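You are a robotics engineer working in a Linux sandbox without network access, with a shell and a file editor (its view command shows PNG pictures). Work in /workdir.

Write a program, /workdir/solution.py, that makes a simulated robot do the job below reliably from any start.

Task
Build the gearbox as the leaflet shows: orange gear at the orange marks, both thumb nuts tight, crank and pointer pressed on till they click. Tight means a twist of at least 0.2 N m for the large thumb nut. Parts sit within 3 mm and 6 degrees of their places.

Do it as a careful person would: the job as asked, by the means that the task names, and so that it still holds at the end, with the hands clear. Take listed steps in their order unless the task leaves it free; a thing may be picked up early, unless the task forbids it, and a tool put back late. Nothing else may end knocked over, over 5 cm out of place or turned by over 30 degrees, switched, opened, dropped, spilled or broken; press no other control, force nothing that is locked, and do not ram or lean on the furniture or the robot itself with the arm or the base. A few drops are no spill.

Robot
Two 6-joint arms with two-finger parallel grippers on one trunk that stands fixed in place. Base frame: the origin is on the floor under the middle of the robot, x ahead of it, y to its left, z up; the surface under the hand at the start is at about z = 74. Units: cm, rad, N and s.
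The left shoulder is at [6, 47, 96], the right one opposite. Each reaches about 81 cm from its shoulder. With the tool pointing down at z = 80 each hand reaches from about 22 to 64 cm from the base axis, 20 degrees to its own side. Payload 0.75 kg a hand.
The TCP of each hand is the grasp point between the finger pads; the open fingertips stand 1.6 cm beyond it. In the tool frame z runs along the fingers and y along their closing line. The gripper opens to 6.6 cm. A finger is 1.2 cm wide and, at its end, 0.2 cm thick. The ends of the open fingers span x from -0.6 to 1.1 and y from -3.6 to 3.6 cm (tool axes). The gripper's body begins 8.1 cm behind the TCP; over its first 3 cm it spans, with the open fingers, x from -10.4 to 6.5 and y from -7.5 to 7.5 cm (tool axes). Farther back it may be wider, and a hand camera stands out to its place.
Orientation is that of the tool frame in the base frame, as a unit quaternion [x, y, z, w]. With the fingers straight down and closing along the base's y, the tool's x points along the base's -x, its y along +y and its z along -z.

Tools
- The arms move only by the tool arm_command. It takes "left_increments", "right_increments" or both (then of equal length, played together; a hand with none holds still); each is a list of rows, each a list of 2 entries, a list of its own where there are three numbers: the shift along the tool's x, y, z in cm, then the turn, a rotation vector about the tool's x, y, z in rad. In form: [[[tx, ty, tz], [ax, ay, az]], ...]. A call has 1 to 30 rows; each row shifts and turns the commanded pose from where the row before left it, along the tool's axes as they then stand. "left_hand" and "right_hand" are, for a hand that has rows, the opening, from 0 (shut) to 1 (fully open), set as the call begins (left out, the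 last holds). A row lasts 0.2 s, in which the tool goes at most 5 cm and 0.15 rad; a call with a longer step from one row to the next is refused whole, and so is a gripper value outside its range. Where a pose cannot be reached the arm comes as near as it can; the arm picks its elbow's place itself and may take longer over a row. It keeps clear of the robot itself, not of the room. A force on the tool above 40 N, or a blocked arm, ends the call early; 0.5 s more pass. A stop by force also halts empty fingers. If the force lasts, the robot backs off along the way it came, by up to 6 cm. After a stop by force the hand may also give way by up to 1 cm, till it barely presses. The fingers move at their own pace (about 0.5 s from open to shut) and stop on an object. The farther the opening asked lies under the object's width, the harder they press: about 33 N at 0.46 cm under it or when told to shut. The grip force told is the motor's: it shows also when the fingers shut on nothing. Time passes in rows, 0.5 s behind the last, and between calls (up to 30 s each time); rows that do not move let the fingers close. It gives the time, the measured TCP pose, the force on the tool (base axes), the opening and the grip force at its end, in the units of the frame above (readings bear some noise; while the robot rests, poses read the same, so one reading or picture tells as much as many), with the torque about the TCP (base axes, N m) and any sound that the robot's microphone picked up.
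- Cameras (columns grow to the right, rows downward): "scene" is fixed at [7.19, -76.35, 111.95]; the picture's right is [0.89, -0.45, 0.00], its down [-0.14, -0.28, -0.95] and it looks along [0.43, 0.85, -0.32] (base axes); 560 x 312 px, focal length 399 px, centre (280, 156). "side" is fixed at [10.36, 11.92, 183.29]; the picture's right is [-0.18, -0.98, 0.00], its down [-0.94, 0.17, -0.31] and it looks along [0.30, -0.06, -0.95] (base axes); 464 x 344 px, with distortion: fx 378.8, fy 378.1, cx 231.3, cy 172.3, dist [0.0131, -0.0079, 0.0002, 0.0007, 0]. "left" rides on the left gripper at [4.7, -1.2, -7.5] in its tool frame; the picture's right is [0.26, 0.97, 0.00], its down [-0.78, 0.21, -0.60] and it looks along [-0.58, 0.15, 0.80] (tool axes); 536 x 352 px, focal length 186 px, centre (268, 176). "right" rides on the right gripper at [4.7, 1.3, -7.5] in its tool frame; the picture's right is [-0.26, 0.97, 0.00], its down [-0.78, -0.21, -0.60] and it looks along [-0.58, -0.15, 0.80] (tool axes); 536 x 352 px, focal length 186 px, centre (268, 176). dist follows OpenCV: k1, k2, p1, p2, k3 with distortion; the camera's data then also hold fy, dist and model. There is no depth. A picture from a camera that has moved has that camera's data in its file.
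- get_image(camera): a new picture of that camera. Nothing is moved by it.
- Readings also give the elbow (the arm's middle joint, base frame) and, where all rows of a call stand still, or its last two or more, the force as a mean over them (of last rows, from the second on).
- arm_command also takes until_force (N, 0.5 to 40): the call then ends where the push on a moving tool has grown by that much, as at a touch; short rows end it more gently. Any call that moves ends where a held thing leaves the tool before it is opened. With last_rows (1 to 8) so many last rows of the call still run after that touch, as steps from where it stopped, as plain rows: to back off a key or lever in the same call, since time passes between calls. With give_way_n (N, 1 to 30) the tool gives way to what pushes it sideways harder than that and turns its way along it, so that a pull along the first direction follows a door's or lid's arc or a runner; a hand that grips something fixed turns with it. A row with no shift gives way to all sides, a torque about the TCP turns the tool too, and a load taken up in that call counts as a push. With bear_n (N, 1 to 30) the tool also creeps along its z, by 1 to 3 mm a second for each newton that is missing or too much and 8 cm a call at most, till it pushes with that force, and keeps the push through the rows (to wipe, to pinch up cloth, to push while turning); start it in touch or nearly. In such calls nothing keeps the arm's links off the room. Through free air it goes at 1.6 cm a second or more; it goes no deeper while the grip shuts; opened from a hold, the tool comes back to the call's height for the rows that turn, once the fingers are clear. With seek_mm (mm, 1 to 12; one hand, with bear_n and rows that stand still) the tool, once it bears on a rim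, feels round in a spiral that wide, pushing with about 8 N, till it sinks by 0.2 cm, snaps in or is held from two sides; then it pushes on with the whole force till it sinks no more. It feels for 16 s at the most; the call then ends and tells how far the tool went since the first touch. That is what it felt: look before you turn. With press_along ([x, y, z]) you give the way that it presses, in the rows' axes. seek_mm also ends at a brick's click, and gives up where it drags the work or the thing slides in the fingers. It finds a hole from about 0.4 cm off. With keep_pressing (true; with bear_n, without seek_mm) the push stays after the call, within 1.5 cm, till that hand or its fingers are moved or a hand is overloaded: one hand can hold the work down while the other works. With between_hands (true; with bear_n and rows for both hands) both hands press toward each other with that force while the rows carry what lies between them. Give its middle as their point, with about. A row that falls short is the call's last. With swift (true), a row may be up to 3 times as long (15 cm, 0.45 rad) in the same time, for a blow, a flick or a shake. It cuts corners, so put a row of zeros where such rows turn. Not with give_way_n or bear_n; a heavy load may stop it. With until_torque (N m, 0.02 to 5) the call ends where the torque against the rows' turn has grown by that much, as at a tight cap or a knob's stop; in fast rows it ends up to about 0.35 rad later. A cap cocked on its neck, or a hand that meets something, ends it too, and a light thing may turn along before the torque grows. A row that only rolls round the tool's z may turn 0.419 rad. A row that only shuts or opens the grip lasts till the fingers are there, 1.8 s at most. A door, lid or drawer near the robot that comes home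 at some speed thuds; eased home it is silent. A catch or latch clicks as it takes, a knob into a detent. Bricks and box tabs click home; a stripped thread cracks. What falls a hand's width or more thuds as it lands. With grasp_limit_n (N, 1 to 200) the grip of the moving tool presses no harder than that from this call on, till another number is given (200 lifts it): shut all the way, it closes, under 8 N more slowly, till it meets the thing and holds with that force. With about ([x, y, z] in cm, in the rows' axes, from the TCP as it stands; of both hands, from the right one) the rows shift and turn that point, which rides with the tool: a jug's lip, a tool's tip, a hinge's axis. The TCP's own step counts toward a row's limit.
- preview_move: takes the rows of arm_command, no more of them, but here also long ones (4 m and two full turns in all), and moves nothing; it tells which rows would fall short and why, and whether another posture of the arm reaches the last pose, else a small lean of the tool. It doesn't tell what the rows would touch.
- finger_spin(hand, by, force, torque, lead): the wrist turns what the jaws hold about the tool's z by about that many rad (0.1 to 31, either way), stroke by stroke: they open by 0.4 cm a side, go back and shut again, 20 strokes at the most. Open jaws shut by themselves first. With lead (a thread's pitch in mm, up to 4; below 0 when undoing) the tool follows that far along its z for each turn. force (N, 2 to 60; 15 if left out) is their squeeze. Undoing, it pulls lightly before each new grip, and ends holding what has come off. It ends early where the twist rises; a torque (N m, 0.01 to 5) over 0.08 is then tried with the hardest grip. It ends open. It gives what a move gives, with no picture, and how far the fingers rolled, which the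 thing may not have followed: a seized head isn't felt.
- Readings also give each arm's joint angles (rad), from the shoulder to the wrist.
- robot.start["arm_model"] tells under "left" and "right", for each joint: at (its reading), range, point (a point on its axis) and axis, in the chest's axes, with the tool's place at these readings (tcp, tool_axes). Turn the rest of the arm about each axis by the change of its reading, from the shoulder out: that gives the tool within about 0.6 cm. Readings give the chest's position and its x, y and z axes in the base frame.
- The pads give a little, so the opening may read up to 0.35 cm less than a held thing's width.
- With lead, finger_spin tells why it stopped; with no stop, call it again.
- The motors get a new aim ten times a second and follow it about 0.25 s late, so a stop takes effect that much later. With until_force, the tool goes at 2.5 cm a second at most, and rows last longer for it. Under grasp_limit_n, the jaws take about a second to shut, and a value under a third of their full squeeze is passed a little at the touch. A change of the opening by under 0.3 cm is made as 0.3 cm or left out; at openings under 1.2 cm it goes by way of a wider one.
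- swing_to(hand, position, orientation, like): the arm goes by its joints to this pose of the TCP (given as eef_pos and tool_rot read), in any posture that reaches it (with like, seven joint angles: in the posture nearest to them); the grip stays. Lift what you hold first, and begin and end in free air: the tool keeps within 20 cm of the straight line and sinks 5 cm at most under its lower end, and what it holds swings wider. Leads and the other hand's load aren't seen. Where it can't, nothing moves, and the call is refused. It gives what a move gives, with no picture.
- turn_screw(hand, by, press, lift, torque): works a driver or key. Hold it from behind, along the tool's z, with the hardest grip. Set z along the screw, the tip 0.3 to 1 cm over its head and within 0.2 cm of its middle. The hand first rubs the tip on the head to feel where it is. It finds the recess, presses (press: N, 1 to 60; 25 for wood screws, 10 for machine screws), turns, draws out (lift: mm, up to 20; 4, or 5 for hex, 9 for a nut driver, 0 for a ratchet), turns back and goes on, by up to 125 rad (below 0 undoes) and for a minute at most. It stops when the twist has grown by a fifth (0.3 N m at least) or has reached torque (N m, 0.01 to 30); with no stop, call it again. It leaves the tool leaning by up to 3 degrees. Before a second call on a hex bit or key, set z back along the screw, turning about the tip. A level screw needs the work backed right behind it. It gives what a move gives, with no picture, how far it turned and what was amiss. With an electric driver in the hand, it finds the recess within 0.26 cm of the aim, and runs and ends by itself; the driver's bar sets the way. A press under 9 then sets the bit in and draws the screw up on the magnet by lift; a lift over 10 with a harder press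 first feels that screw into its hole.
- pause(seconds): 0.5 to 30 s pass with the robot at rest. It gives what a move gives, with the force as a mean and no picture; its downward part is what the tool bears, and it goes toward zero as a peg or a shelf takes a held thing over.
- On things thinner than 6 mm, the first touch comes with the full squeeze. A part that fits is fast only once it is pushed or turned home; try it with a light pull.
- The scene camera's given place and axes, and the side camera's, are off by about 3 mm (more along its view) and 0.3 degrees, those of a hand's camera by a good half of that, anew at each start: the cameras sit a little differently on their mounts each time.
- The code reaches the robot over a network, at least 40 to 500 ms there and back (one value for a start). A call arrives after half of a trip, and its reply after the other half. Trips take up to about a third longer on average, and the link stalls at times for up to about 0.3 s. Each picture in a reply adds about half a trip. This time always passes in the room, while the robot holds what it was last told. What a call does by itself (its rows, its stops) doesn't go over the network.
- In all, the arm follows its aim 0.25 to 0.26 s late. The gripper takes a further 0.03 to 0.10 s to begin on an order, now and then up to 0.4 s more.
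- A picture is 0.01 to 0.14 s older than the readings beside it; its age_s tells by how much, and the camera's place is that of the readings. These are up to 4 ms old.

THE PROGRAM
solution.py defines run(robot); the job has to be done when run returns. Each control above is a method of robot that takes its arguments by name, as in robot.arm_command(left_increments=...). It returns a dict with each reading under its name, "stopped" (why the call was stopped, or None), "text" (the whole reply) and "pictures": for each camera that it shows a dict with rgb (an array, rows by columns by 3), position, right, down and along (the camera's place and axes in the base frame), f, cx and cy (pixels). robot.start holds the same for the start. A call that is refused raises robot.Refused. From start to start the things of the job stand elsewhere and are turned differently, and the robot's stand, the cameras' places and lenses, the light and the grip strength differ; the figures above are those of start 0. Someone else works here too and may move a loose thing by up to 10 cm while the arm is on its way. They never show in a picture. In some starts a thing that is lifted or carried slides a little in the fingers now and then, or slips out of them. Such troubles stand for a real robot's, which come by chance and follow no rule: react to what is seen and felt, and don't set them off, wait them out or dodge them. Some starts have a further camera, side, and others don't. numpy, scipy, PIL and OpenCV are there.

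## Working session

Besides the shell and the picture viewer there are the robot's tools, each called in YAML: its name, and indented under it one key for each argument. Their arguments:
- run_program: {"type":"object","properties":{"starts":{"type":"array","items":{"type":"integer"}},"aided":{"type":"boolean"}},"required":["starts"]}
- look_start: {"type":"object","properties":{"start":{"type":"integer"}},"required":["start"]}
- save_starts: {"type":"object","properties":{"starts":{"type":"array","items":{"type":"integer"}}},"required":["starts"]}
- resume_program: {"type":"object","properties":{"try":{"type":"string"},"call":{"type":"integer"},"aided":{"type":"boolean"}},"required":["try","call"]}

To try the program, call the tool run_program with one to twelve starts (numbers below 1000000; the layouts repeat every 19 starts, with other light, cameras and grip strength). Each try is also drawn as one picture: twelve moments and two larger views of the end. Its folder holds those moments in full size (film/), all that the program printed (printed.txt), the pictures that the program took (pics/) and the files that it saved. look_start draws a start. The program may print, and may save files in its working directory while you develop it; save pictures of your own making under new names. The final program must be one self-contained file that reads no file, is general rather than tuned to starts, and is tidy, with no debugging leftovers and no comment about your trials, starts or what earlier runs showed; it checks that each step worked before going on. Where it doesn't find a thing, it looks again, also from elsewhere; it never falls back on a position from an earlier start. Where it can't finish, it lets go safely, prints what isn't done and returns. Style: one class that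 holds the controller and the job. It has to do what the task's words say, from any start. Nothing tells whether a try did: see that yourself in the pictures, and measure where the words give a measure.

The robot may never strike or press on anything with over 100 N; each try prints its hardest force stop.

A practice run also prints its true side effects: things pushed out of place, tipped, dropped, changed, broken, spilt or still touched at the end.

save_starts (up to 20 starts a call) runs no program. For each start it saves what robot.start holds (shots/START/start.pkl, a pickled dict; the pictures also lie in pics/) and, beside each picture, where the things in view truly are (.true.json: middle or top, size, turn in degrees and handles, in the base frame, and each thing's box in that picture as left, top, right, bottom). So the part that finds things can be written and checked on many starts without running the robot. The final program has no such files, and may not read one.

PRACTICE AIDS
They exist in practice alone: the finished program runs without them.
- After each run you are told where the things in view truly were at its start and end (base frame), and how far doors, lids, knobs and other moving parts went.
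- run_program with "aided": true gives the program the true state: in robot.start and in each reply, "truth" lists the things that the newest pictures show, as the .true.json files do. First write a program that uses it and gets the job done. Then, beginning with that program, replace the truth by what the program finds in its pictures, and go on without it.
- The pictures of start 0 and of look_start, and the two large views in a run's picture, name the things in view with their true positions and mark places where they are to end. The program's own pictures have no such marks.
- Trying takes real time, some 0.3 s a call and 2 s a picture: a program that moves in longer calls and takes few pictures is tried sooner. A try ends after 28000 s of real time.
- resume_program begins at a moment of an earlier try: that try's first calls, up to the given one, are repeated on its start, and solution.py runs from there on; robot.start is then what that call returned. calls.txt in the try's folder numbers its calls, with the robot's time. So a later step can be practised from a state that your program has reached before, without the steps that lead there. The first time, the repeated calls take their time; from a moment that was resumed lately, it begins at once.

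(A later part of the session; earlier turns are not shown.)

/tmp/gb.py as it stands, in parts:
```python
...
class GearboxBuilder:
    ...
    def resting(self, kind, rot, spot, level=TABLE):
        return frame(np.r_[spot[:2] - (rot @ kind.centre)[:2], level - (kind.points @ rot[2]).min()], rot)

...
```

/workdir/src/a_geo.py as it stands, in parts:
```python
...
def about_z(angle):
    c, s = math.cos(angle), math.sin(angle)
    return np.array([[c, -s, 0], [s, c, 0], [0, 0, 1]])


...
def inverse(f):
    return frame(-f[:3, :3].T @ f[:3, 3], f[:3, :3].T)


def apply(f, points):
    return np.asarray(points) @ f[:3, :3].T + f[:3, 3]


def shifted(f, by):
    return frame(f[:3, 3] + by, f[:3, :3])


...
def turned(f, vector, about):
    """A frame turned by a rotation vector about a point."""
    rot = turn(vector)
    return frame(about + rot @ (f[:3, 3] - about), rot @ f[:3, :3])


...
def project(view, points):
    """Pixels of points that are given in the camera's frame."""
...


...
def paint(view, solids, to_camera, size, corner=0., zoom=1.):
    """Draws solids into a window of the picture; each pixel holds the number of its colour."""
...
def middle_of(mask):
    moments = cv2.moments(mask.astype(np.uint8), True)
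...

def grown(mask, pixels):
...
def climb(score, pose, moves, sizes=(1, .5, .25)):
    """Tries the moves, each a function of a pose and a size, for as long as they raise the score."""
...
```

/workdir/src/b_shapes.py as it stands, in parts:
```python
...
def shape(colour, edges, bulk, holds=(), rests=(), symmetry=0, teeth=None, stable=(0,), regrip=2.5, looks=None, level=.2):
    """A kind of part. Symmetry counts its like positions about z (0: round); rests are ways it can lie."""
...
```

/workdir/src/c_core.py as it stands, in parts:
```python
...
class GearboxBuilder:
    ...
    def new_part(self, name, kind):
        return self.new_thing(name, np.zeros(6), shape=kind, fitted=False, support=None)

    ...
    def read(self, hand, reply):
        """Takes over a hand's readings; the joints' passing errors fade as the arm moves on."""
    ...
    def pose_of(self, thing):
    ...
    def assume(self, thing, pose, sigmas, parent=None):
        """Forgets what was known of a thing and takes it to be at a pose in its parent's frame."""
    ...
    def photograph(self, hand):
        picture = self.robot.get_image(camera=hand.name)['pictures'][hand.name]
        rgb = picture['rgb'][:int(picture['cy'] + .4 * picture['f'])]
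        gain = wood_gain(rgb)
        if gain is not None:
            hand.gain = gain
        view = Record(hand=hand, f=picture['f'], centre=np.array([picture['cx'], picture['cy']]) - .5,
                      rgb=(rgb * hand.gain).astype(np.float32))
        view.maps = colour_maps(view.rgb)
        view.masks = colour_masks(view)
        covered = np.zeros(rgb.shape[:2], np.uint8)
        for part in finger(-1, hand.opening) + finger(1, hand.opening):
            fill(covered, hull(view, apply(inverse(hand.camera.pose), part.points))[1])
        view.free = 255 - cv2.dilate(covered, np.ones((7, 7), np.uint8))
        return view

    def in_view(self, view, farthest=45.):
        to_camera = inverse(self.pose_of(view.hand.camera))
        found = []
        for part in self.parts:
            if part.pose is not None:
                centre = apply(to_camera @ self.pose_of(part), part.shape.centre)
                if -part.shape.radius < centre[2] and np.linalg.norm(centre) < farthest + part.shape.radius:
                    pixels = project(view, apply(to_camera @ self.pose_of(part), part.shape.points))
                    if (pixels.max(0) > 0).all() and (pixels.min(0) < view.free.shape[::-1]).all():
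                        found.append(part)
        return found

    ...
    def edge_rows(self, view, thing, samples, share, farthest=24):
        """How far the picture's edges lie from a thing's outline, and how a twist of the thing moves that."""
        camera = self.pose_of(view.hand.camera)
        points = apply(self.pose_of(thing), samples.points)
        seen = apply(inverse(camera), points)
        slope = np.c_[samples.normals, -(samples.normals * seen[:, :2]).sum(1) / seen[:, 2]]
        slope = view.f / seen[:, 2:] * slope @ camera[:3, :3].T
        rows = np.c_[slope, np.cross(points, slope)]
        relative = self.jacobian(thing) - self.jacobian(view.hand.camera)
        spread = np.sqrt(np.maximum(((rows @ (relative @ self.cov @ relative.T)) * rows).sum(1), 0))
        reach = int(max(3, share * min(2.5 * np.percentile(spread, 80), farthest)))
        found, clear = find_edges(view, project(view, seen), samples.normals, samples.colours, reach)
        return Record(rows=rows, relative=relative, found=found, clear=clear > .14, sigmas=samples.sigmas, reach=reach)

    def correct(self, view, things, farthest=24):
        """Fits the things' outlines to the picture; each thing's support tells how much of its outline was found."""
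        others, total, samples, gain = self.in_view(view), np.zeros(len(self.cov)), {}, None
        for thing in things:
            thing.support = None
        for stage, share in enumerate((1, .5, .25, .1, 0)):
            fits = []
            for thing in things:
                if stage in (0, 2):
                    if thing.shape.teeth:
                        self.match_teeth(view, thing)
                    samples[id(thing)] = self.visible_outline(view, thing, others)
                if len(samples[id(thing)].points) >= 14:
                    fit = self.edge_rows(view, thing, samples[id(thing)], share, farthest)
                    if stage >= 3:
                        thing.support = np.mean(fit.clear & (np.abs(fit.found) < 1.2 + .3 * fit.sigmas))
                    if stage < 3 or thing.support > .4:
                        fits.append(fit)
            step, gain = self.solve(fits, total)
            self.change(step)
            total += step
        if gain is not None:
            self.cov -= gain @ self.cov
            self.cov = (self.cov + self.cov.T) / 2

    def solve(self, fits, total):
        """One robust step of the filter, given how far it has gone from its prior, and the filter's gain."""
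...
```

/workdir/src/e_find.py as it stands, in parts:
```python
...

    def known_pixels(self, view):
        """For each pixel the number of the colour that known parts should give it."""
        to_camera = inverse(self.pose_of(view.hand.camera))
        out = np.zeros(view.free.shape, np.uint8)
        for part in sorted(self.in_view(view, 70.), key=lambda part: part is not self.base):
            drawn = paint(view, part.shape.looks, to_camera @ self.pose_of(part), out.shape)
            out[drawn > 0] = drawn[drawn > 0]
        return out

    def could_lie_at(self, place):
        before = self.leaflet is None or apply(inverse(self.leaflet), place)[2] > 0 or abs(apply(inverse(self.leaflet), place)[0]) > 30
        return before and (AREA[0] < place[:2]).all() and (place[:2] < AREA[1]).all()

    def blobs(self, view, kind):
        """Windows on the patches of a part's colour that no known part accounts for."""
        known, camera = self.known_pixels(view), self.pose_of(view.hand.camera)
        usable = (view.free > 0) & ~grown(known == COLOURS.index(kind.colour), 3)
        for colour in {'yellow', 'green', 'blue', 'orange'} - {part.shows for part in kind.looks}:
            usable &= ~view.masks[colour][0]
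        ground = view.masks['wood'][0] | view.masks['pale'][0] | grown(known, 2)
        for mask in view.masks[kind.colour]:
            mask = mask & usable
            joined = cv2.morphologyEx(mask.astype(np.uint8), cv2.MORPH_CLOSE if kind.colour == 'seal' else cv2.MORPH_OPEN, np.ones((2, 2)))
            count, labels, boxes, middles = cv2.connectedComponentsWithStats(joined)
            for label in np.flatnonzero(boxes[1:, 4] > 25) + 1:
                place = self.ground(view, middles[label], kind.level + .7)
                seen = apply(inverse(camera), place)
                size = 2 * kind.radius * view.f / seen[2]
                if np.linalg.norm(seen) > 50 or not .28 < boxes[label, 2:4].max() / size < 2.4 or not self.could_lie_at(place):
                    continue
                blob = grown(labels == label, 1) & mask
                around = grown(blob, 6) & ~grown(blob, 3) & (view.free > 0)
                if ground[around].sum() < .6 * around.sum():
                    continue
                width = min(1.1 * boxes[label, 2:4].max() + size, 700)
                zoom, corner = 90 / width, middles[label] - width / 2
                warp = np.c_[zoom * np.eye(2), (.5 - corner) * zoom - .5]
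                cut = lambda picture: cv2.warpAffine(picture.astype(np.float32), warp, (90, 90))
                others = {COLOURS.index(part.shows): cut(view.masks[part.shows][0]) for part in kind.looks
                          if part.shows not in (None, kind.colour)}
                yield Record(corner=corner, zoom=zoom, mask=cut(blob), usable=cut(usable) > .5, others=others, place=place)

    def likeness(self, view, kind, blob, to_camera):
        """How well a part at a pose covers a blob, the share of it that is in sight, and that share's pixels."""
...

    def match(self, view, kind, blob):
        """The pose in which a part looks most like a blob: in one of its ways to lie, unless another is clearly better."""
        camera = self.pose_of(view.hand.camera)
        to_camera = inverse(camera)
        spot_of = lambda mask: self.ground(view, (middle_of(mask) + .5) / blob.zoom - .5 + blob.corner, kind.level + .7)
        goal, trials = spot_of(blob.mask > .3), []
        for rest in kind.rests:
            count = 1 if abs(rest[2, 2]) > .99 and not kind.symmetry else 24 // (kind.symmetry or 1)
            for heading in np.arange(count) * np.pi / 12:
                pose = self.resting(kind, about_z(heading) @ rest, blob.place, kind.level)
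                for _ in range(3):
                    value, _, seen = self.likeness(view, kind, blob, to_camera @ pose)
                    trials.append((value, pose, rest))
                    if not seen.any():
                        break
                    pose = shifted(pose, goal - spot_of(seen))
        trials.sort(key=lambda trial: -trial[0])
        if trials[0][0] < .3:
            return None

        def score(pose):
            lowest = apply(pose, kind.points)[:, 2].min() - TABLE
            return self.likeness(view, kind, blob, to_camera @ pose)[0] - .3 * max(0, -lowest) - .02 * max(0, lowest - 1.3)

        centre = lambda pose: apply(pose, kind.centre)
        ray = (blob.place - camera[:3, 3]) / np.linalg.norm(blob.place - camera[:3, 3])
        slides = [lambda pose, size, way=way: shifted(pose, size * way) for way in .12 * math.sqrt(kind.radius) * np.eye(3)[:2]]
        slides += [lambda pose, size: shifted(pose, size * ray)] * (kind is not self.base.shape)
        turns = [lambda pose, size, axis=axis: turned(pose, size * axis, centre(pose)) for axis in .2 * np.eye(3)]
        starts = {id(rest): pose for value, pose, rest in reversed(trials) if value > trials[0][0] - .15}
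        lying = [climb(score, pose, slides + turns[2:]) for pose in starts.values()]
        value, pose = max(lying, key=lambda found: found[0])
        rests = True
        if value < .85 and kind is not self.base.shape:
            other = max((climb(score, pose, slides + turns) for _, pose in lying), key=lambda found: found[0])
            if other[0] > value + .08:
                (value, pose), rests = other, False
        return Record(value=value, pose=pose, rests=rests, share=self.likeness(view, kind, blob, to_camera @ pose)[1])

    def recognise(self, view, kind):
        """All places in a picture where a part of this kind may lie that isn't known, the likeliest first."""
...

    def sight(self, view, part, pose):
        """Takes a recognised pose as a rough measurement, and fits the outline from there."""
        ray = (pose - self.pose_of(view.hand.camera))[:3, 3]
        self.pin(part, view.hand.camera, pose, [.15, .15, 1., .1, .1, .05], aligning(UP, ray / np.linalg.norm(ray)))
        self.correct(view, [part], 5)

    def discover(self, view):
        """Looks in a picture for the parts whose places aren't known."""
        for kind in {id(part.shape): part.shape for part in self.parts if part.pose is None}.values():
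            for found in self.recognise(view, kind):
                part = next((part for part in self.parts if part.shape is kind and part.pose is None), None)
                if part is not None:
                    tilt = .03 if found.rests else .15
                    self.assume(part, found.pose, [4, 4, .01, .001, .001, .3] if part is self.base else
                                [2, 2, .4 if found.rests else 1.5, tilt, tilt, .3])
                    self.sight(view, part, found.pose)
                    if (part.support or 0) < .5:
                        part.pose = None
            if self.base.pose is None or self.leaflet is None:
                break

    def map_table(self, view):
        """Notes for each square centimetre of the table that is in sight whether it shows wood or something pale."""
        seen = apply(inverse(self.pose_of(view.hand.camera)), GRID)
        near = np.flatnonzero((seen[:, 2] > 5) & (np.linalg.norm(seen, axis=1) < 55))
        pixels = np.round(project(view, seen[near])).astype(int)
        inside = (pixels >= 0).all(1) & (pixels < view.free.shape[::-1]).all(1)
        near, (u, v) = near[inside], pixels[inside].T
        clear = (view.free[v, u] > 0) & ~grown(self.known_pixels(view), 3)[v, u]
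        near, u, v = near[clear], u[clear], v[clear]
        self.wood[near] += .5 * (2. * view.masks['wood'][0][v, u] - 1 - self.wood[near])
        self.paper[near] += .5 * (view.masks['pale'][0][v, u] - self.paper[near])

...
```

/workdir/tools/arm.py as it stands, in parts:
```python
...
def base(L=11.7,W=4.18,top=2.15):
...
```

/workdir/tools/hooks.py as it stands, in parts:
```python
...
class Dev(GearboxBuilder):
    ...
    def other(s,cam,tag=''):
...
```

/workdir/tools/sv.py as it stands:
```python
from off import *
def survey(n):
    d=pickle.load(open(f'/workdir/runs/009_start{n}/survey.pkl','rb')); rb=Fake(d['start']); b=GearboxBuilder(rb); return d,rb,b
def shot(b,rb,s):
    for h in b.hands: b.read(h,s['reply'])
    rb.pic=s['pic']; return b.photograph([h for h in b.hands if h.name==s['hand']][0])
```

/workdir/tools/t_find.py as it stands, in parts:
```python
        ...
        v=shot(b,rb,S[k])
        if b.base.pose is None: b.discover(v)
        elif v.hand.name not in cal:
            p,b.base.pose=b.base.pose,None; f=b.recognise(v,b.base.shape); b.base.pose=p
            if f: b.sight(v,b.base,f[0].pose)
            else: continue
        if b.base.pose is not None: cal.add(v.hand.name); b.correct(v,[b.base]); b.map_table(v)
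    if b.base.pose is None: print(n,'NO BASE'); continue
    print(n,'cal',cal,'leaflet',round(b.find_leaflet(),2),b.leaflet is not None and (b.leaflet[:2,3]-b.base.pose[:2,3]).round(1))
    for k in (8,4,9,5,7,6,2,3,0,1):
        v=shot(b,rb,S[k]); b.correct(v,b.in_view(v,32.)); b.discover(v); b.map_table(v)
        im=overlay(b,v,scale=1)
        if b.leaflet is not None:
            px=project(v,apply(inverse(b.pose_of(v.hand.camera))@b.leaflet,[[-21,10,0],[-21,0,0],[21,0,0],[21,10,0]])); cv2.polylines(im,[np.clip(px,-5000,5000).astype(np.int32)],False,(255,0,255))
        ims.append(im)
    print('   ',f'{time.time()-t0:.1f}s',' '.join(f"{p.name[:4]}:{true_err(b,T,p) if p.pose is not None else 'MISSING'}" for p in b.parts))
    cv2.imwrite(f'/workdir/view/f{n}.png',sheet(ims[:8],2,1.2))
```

```bash
cd /workdir && python - <<'E'
def sub(f,a,b):
    s=open(f).read(); assert s.count(a)==1,(f,a,s.count(a)); open(f,'w').write(s.replace(a,b))
sub('src/c_core.py',"""        view = Record(hand=hand, f=""","""        view = Record(hand=hand, camera=self.pose_of(hand.camera), f=""")
sub('src/c_core.py',"""picture['cy']]) - .5,
                      rgb=(rgb * hand.gain).astype(np.float32))""","""picture['cy']]) - .5,
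                      rgb=(rgb * hand.gain).astype(np.float32))""")
sub('src/c_core.py',"""        to_camera = inverse(self.pose_of(view.hand.camera))
        found = []""","""        to_camera = inverse(view.camera)
        found = []""")
sub('src/c_core.py',"""            self.cov = (self.cov + self.cov.T) / 2
""","""            self.cov = (self.cov + self.cov.T) / 2
        view.camera = self.pose_of(view.hand.camera)
""")
s=open('src/e_find.py').read()
s=s.replace("        camera = self.pose_of(view.hand.camera)\n        ray = camera[:3, :3] @","        camera = view.camera\n        ray = camera[:3, :3] @")
s=s.replace("inverse(self.pose_of(view.hand.camera))","inverse(view.camera)")
i=s.index('    def known_pixels('); j=s.index('    def could_lie_at(')
s=s[:i]+'''    def known_pixels(self, view, without=None):
        """For each pixel the number of the colour that known parts should give it."""
        out = np.zeros(view.free.shape, np.uint8)
        for part in self.in_view(view, 70.):
            if without is None or without is not part and without is not part.parent:
                drawn = paint(view, part.shape.looks, inverse(view.camera) @ self.pose_of(part), out.shape)
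                out[drawn > 0] = drawn[drawn > 0]
        return out

'''+s[j:]
i=s.index('    def blobs('); j=s.index('        for mask in view.masks[kind.colour]:')
s=s[:i]+'''    def prepare(self, view, kind):
        """Notes which pixels can tell about a kind of part, and which show something that it may lie on."""
        known = self.known_pixels(view, self.base if kind is self.base.shape else None)
        view.usable = (view.free > 0) & ~grown(known == COLOURS.index(kind.colour), 3)
        for colour in {'yellow', 'green', 'blue', 'orange', 'white' if kind is self.base.shape else 'blue'}:
            if all(part.shows != colour for part in kind.looks):
                view.usable &= ~view.masks[colour][0]
        view.floor = view.masks['wood'][0] | view.masks['pale'][0] | grown(known, 2)

    def blobs(self, view, kind):
        """Windows on the patches of a part's colour that no known part accounts for."""
        camera, usable, ground = view.camera, view.usable, view.floor
'''+s[j:]
i=s.index('    def match('); j=s.index('    def sight(')
s=s[:i]+'''    def match(self, view, kind, blob):
        """The poses in which a part looks like a blob: its ways to lie, and another pose if that is clearly better."""
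        to_camera = inverse(view.camera)
        spot_of = lambda mask: self.ground(view, (middle_of(mask) + .5) / blob.zoom - .5 + blob.corner, kind.level + .7)
        goal, trials = spot_of(blob.mask > .3), []
        for number, rest in enumerate(kind.rests):
            count = 1 if abs(rest[2, 2]) > .99 and not kind.symmetry else 24 // (kind.symmetry or 1)
            for step in range(count):
                pose = self.resting(kind, about_z(step * np.pi / 12) @ rest, blob.place, kind.level)
                for _ in range(3):
                    value, _, seen = self.likeness(view, kind, blob, to_camera @ pose)
                    trials.append((value, number, pose))
                    if not seen.any():
                        break
                    pose = shifted(pose, goal - spot_of(seen))
        trials.sort(key=lambda trial: trial[0])
        starts = {number: pose for value, number, pose in trials if value > max(.35, trials[-1][0] - .25)}

        def score(pose):
            lowest = apply(pose, kind.points)[:, 2].min() - TABLE
            return self.likeness(view, kind, blob, to_camera @ pose)[0] - .3 * max(0, -lowest) - .03 * max(0, lowest - kind.level + TABLE - .3)

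        ray = (blob.place - view.camera[:3, 3]) / np.linalg.norm(blob.place - view.camera[:3, 3])
        ways = [*.12 * math.sqrt(kind.radius) * np.eye(3)[:2]] + [ray] * (kind is not self.base.shape)
        slides = [lambda pose, size, way=way: shifted(pose, size * way) for way in ways]
        turns = [lambda pose, size, axis=axis: turned(pose, size * axis, apply(pose, kind.centre)) for axis in .2 * np.eye(3)]
        found = [(*climb(score, pose, slides + turns[2:]), number) for number, pose in starts.items()]
        if found and kind is not self.base.shape:
            found += [(*climb(score, pose, slides + turns), None) for value, pose, _ in found if value < .85]
        return [Record(value=value - (.1 if number is None else .04 * (number > 0)), pose=pose, rests=number is not None, view=view)
                for value, pose, number in found if value > .58 and self.likeness(view, kind, blob, to_camera @ pose)[1] > .6]

    def agreement(self, view, kind, pose):
        """How well a picture shows a part at about this pose, from 0 to 1; None if that place isn't in sight."""
        to_camera = inverse(view.camera) @ pose
        centre = apply(to_camera, kind.centre)
        if centre[2] < 5 or np.linalg.norm(centre) > 55:
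            return None
        slack, (height, width) = int(.7 * view.f / centre[2]) + 2, view.free.shape
        pixels = project(view, apply(to_camera, kind.points))
        low, high = np.floor(pixels.min(0)).astype(int) - 4, np.ceil(pixels.max(0)).astype(int) + 5
        if (high < 0).any() or (low > (width, height)).any() or (high - low).max() > 600:
            return None
        own = paint(view, kind.looks, to_camera, tuple(high - low)[::-1], low) == COLOURS.index(kind.colour)
        around = grown(own, 3) & ~grown(own, 1)
        cut = lambda mask: cv2.warpAffine(mask.astype(np.float32), np.c_[np.eye(2), slack - low], tuple(high - low + 2 * slack))
        count = lambda mask, within: cv2.matchTemplate(cut(mask), within.astype(np.float32), cv2.TM_CCORR)
        seen = count(view.usable, own)
        if seen[slack, slack] < max(20, .6 * own.sum()):
            return None
        return max((count(mask & view.usable, own) / (np.maximum(seen, .5 * own.sum()) + count(mask & view.usable, around))).max()
                   for mask in view.masks[kind.colour])

    def recognise(self, views, kind):
        """The places where the pictures agree that a part of this kind lies that isn't known, the likeliest first."""
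        for view in views:
            self.prepare(view, kind)
        found = [one for view in views for blob in self.blobs(view, kind) for one in self.match(view, kind, blob)]
        for one in found:
            centre = apply(one.pose, kind.centre)
            rays = [(view.camera[:3, 3] - centre) / np.linalg.norm(view.camera[:3, 3] - centre) for view in [one.view, *views]]
            votes = [(self.agreement(view, kind, one.pose), ray @ rays[0] < .95) for view, ray in zip(views, rays[1:])]
            one.centre, one.sure = centre, any(apart and (vote or 0) > .6 for vote, apart in votes)
            one.value += sum(vote - .5 for vote, _ in votes if vote is not None)
        found.sort(key=lambda one: -one.value)
        return [one for k, one in enumerate(found) if one.value > .7
                and all(np.linalg.norm((one.centre - other.centre)[:2]) > max(1.5, .8 * kind.radius) for other in found[:k])]

'''+s[j:]
i=s.index('    def discover('); j=s.index('    def map_table(')
s=s[:i]+'''    def discover(self, views):
        """Looks in the pictures for the parts whose places aren't known."""
        for kind in {id(part.shape): part.shape for part in self.parts if part.pose is None}.values():
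            missing = [part for part in self.parts if part.shape is kind and part.pose is None]
            for part, found in zip(missing, self.recognise(views, kind)):
                tilt = .04 if found.rests else .15
                self.assume(part, found.pose, [.5, .5, .4 if found.rests else 1., tilt, tilt, .15])
                part.sure = found.sure

'''+s[j:]
open('src/e_find.py','w').write(s)
sub('src/c_core.py',"fitted=False, support=None)","fitted=False, support=None, sure=False)")
s=open('tools/t_find.py').read()
i=s.index("        if b.base.pose is None: b.discover(v)"); j=s.index("        if b.base.pose is not None: cal")
s=s[:i]+'''        if v.hand.name not in cal:
            f=b.recognise([v],b.base.shape)
            if not f: continue
            if b.base.pose is None: b.assume(b.base,f[0].pose,[4,4,.01,.001,.001,.3])
            b.sight(v,b.base,f[0].pose)
'''+s[j:]
i=s.index("    for k in (8,4,9,5,7,6,2,3,0,1):"); j=s.index("        im=overlay")
s=s[:i]+'''    V=[]
    for k in (8,4,9,5,7,6,2,3,0,1):
        v=shot(b,rb,S[k]); b.correct(v,b.in_view(v,32.)); b.map_table(v); V.append(v)
    b.discover(V)
    for k in (8,4,9,5,7,6,2,3,0,1):
        v=shot(b,rb,S[k])
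'''+s[j:]
s=s.replace("""{p.name[:4]}:{true""","""{p.name[:4]}{'' if p.sure else '?'}:{true""")
open('tools/t_find.py','w').write(s)
E
python tools/t_find.py 19 20 21 22 23 24 25 26 27 28 | sed 's/bear:0\.[0-9] //g'
```

```text
19 cal {'right', 'left'} leaflet 1.35 [16.  2.]
    9.7s base?:0.4 bear:1.4 bear:1.3 bear?:0.8 bear?:0.4 bear?:1.0 oran?:0.5/t6 blue?:1.7/t116 yell:0.3 gree:0.6 slee:1.2 slee:91.0/t90 brid:1.2 thum:[ 44.1 -33.7  74.9] t0 thum?:[ 29.4 -28.4  74.6] t0 poin:[54.9 57.7 74.8] t90 cran:[29.8 16.1 75.3] t95
20 cal {'right', 'left'} leaflet 1.44 [17.5 -6. ]
    9.9s base?:0.6 bear:1.7 bear:1.1 bear:1.1 bear:1.3 bear:2.0 bear?:0.9 oran:0.8 blue?:0.4 yell?:1.5/t107 gree:0.5 slee:6.8/t87 slee:0.4 brid:1.0/t11 thum:[ 45.7 -35.   74.9] t0 thum?:[ 27.9 -27.2  74.6] t0 poin:[46.2 37.2 74.8] t95 cran:[28.1 13.4 75.1] t99
21 cal {'right', 'left'} leaflet 1.48 [20. -6.]
    7.9s base?:0.5 bear:1.1 bear:1.1 bear:1.0 bear:2.0 bear?:0.8 oran:0.8 blue?:0.4 yell:0.9 gree:0.4/t13 slee:0.9 slee?:0.9/t15 brid:1.7 thum:[ 52.5 -39.   74.9] t0 thum:[ 36.4 -40.2  74.9] t0 poin?:[33.7 44.2 74.7] t180 cran:[32.2  3.7 75.3] t95
22 cal {'right', 'left'} leaflet 1.55 [13.  3.]
    8.6s base?:0.3 bear:1.0 bear:1.3 bear:1.5 oran?:0.4 blue?:MISSING yell:0.5 gree:1.5/t56 slee:0.5 slee:1.5/t11 brid:1.5 thum:[ 51.  -33.2  74.6] t0 thum:[61.3 35.5 75.9] t122 poin?:[32.  49.3 75. ] t169 cran:[30.  12.  75.3] t90
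23 cal {'right', 'left'} leaflet 0.74 False
    10.1s base?:1.0 bear:1.2 bear:1.3 bear:0.8/t8 bear?:0.6 bear?:0.8 oran:1.4 blue:1.2 yell:0.8 gree:3.0/t56 slee?:3.4/t8 slee?:44.8/t90 brid:1.1 thum:[ 46.5 -32.7  74.9] t0 thum:[ 31.7 -39.1  74.6] t0 poin?:[41.5 36.  74.8] t0 cran?:[30.9 26.7 75. ] t95
24 cal {'right', 'left'} leaflet 1.51 [21.5  0. ]
    10.1s base?:0.7 bear:1.0 bear:1.1 bear:1.0 oran:1.1 blue:0.7 yell:0.6 gree:2.3/t118 slee:1.1 slee:24.7 brid:1.3 thum:[ 49.3 -39.3  74.7] t0 thum:[ 32.8 -18.1  74.6] t0 poin:[34.2 27.3 75.2] t155 cran:[46.5 18.4 75.8] t13
25 cal {'left'} leaflet 0.85 False
    9.0s base?:1.3 bear:1.5 bear:1.5 bear:1.2 bear?:0.9 bear?:1.0 bear?:1.2 oran:0.6 blue:0.9 yell?:0.9 gree?:1.2 slee:26.6/t90 slee?:1.1/t8 brid?:MISSING thum:[ 55.  -24.3  74.7] t0 thum:[ 40.1 -19.8  75. ] t11 poin?:[38.3 45.3 75. ] t180 cran:[48.7 36.  75.1] t105
26 cal {'right', 'left'} leaflet 1.27 [18. -9.]
    8.6s base?:0.5 bear:1.0 bear:1.0 oran:0.5 blue:0.3 yell:1.1 gree?:2.4/t118 slee:0.5/t11 slee?:13.0/t90 brid:1.4 thum:[ 50.7 -39.1  74.7] t0 thum?:[ 33.3 -28.4  74.6] t0 poin?:[70.6 30.3 74.8] t90 cran:[33.2 13.6 75.3] t95
27 cal {'right', 'left'} leaflet 1.19 [16.  1.]
    9.6s base?:0.5 bear:1.0 bear:1.0 bear:1.2 bear:1.0/t6 oran:0.5 blue:0.6 yell:0.4 gree:2.8/t118 slee?:0.4/t8 slee?:0.8 brid:1.3 thum:[ 51.3 -38.3  74.7] t0 thum:[ 28.3 -33.4  74.9] t0 poin:[56.5 48.4 74.7] t90 cran:[40.6 18.2 75.2] t127
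28 cal {'right', 'left'} leaflet 1.4 [20. -3.]
    10.8s base?:1.1 bear:1.2 bear:1.1 bear:1.1 bear?:0.9 oran?:1.2 blue:1.1 yell:1.2 gree:2.3 slee:1.6/t11 slee:1.4 brid:0.7 thum:[ 49.3 -42.9  74.9] t0 thum:[ 28.6 -37.9  74.9] t0 poin?:[28.2 32.9 75. ] t162 cran:[34.4 17.3 75.4] t90
```

```bash
cd /workdir && ls -la . src tools && wc -l src/*.py tools/*.py
```

```text
.:
total 40
drwxr-xr-x  9 agent agent 4096 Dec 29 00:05 .
drwxr-xr-x 22 root  root  4096 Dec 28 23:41 ..
drwxr-xr-x  2 agent agent 4096 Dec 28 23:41 pics
drwxr-xr-x 31 agent agent 4096 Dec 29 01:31 runs
drwxr-xr-x 21 agent agent 4096 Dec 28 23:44 shots
-rw-r--r--  1 agent agent 1947 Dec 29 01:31 solution.py
drwxr-xr-x  2 agent agent 4096 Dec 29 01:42 src
drwxr-xr-x  3 agent agent 4096 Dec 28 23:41 start0
drwxr-xr-x  3 agent agent 4096 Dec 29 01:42 tools
drwxr-xr-x  2 agent agent 4096 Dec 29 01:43 view

src:
total 84
drwxr-xr-x 2 agent agent  4096 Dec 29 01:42 .
drwxr-xr-x 9 agent agent  4096 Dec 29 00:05 ..
-rw-r--r-- 1 agent agent 16316 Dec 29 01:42 a_geo.py
-rw-r--r-- 1 agent agent  6128 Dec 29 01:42 b_shapes.py
-rw-r--r-- 1 agent agent 16166 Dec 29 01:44 c_core.py
-rw-r--r-- 1 agent agent  7185 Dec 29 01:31 d_motion.py
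-rw-r--r-- 1 agent agent 12022 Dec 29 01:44 e_find.py
-rw-r--r-- 1 agent agent  5953 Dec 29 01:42 f_plan.py
-rw-r--r-- 1 agent agent  4379 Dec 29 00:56 g_hand.py

tools:
total 92
drwxr-xr-x 3 agent agent 4096 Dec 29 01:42 .
drwxr-xr-x 9 agent agent 4096 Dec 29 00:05 ..
drwxr-xr-x 2 agent agent 4096 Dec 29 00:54 __pycache__
-rw-r--r-- 1 agent agent 3919 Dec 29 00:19 arm.py
-rw-r--r-- 1 agent agent  300 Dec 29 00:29 build.py
-rw-r--r-- 1 agent agent  544 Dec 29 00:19 cal9.py
-rw-r--r-- 1 agent agent 4173 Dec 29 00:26 dev.py
-rw-r--r-- 1 agent agent 3797 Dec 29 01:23 exp_all.py
-rw-r--r-- 1 agent agent 2396 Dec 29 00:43 exp_insert.py
-rw-r--r-- 1 agent agent 8692 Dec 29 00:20 geo.py
-rw-r--r-- 1 agent agent 3282 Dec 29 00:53 hooks.py
-rw-r--r-- 1 agent agent 1651 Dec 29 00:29 off.py
-rw-r--r-- 1 agent agent  618 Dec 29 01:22 ov.py
-rw-r--r-- 1 agent agent  951 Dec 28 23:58 plot.py
-rw-r--r-- 1 agent agent  577 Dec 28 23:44 sheet.py
-rw-r--r-- 1 agent agent  310 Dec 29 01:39 sv.py
-rw-r--r-- 1 agent agent 1977 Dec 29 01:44 t_find.py
-rw-r--r-- 1 agent agent  264 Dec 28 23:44 up.py
-rw-r--r-- 1 agent agent 4859 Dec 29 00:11 vis.py
   378 src/a_geo.py
   115 src/b_shapes.py
   304 src/c_core.py
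   130 src/d_motion.py
   184 src/e_find.py
   106 src/f_plan.py
    83 src/g_hand.py
    58 tools/arm.py
     5 tools/build.py
     7 tools/cal9.py
    83 tools/dev.py
    64 tools/exp_all.py
    41 tools/exp_insert.py
   203 tools/geo.py
    51 tools/hooks.py
    25 tools/off.py
    14 tools/ov.py
    15 tools/plot.py
    11 tools/sheet.py
     6 tools/sv.py
    35 tools/t_find.py
     6 tools/up.py
    77 tools/vis.py
  2001 total
```

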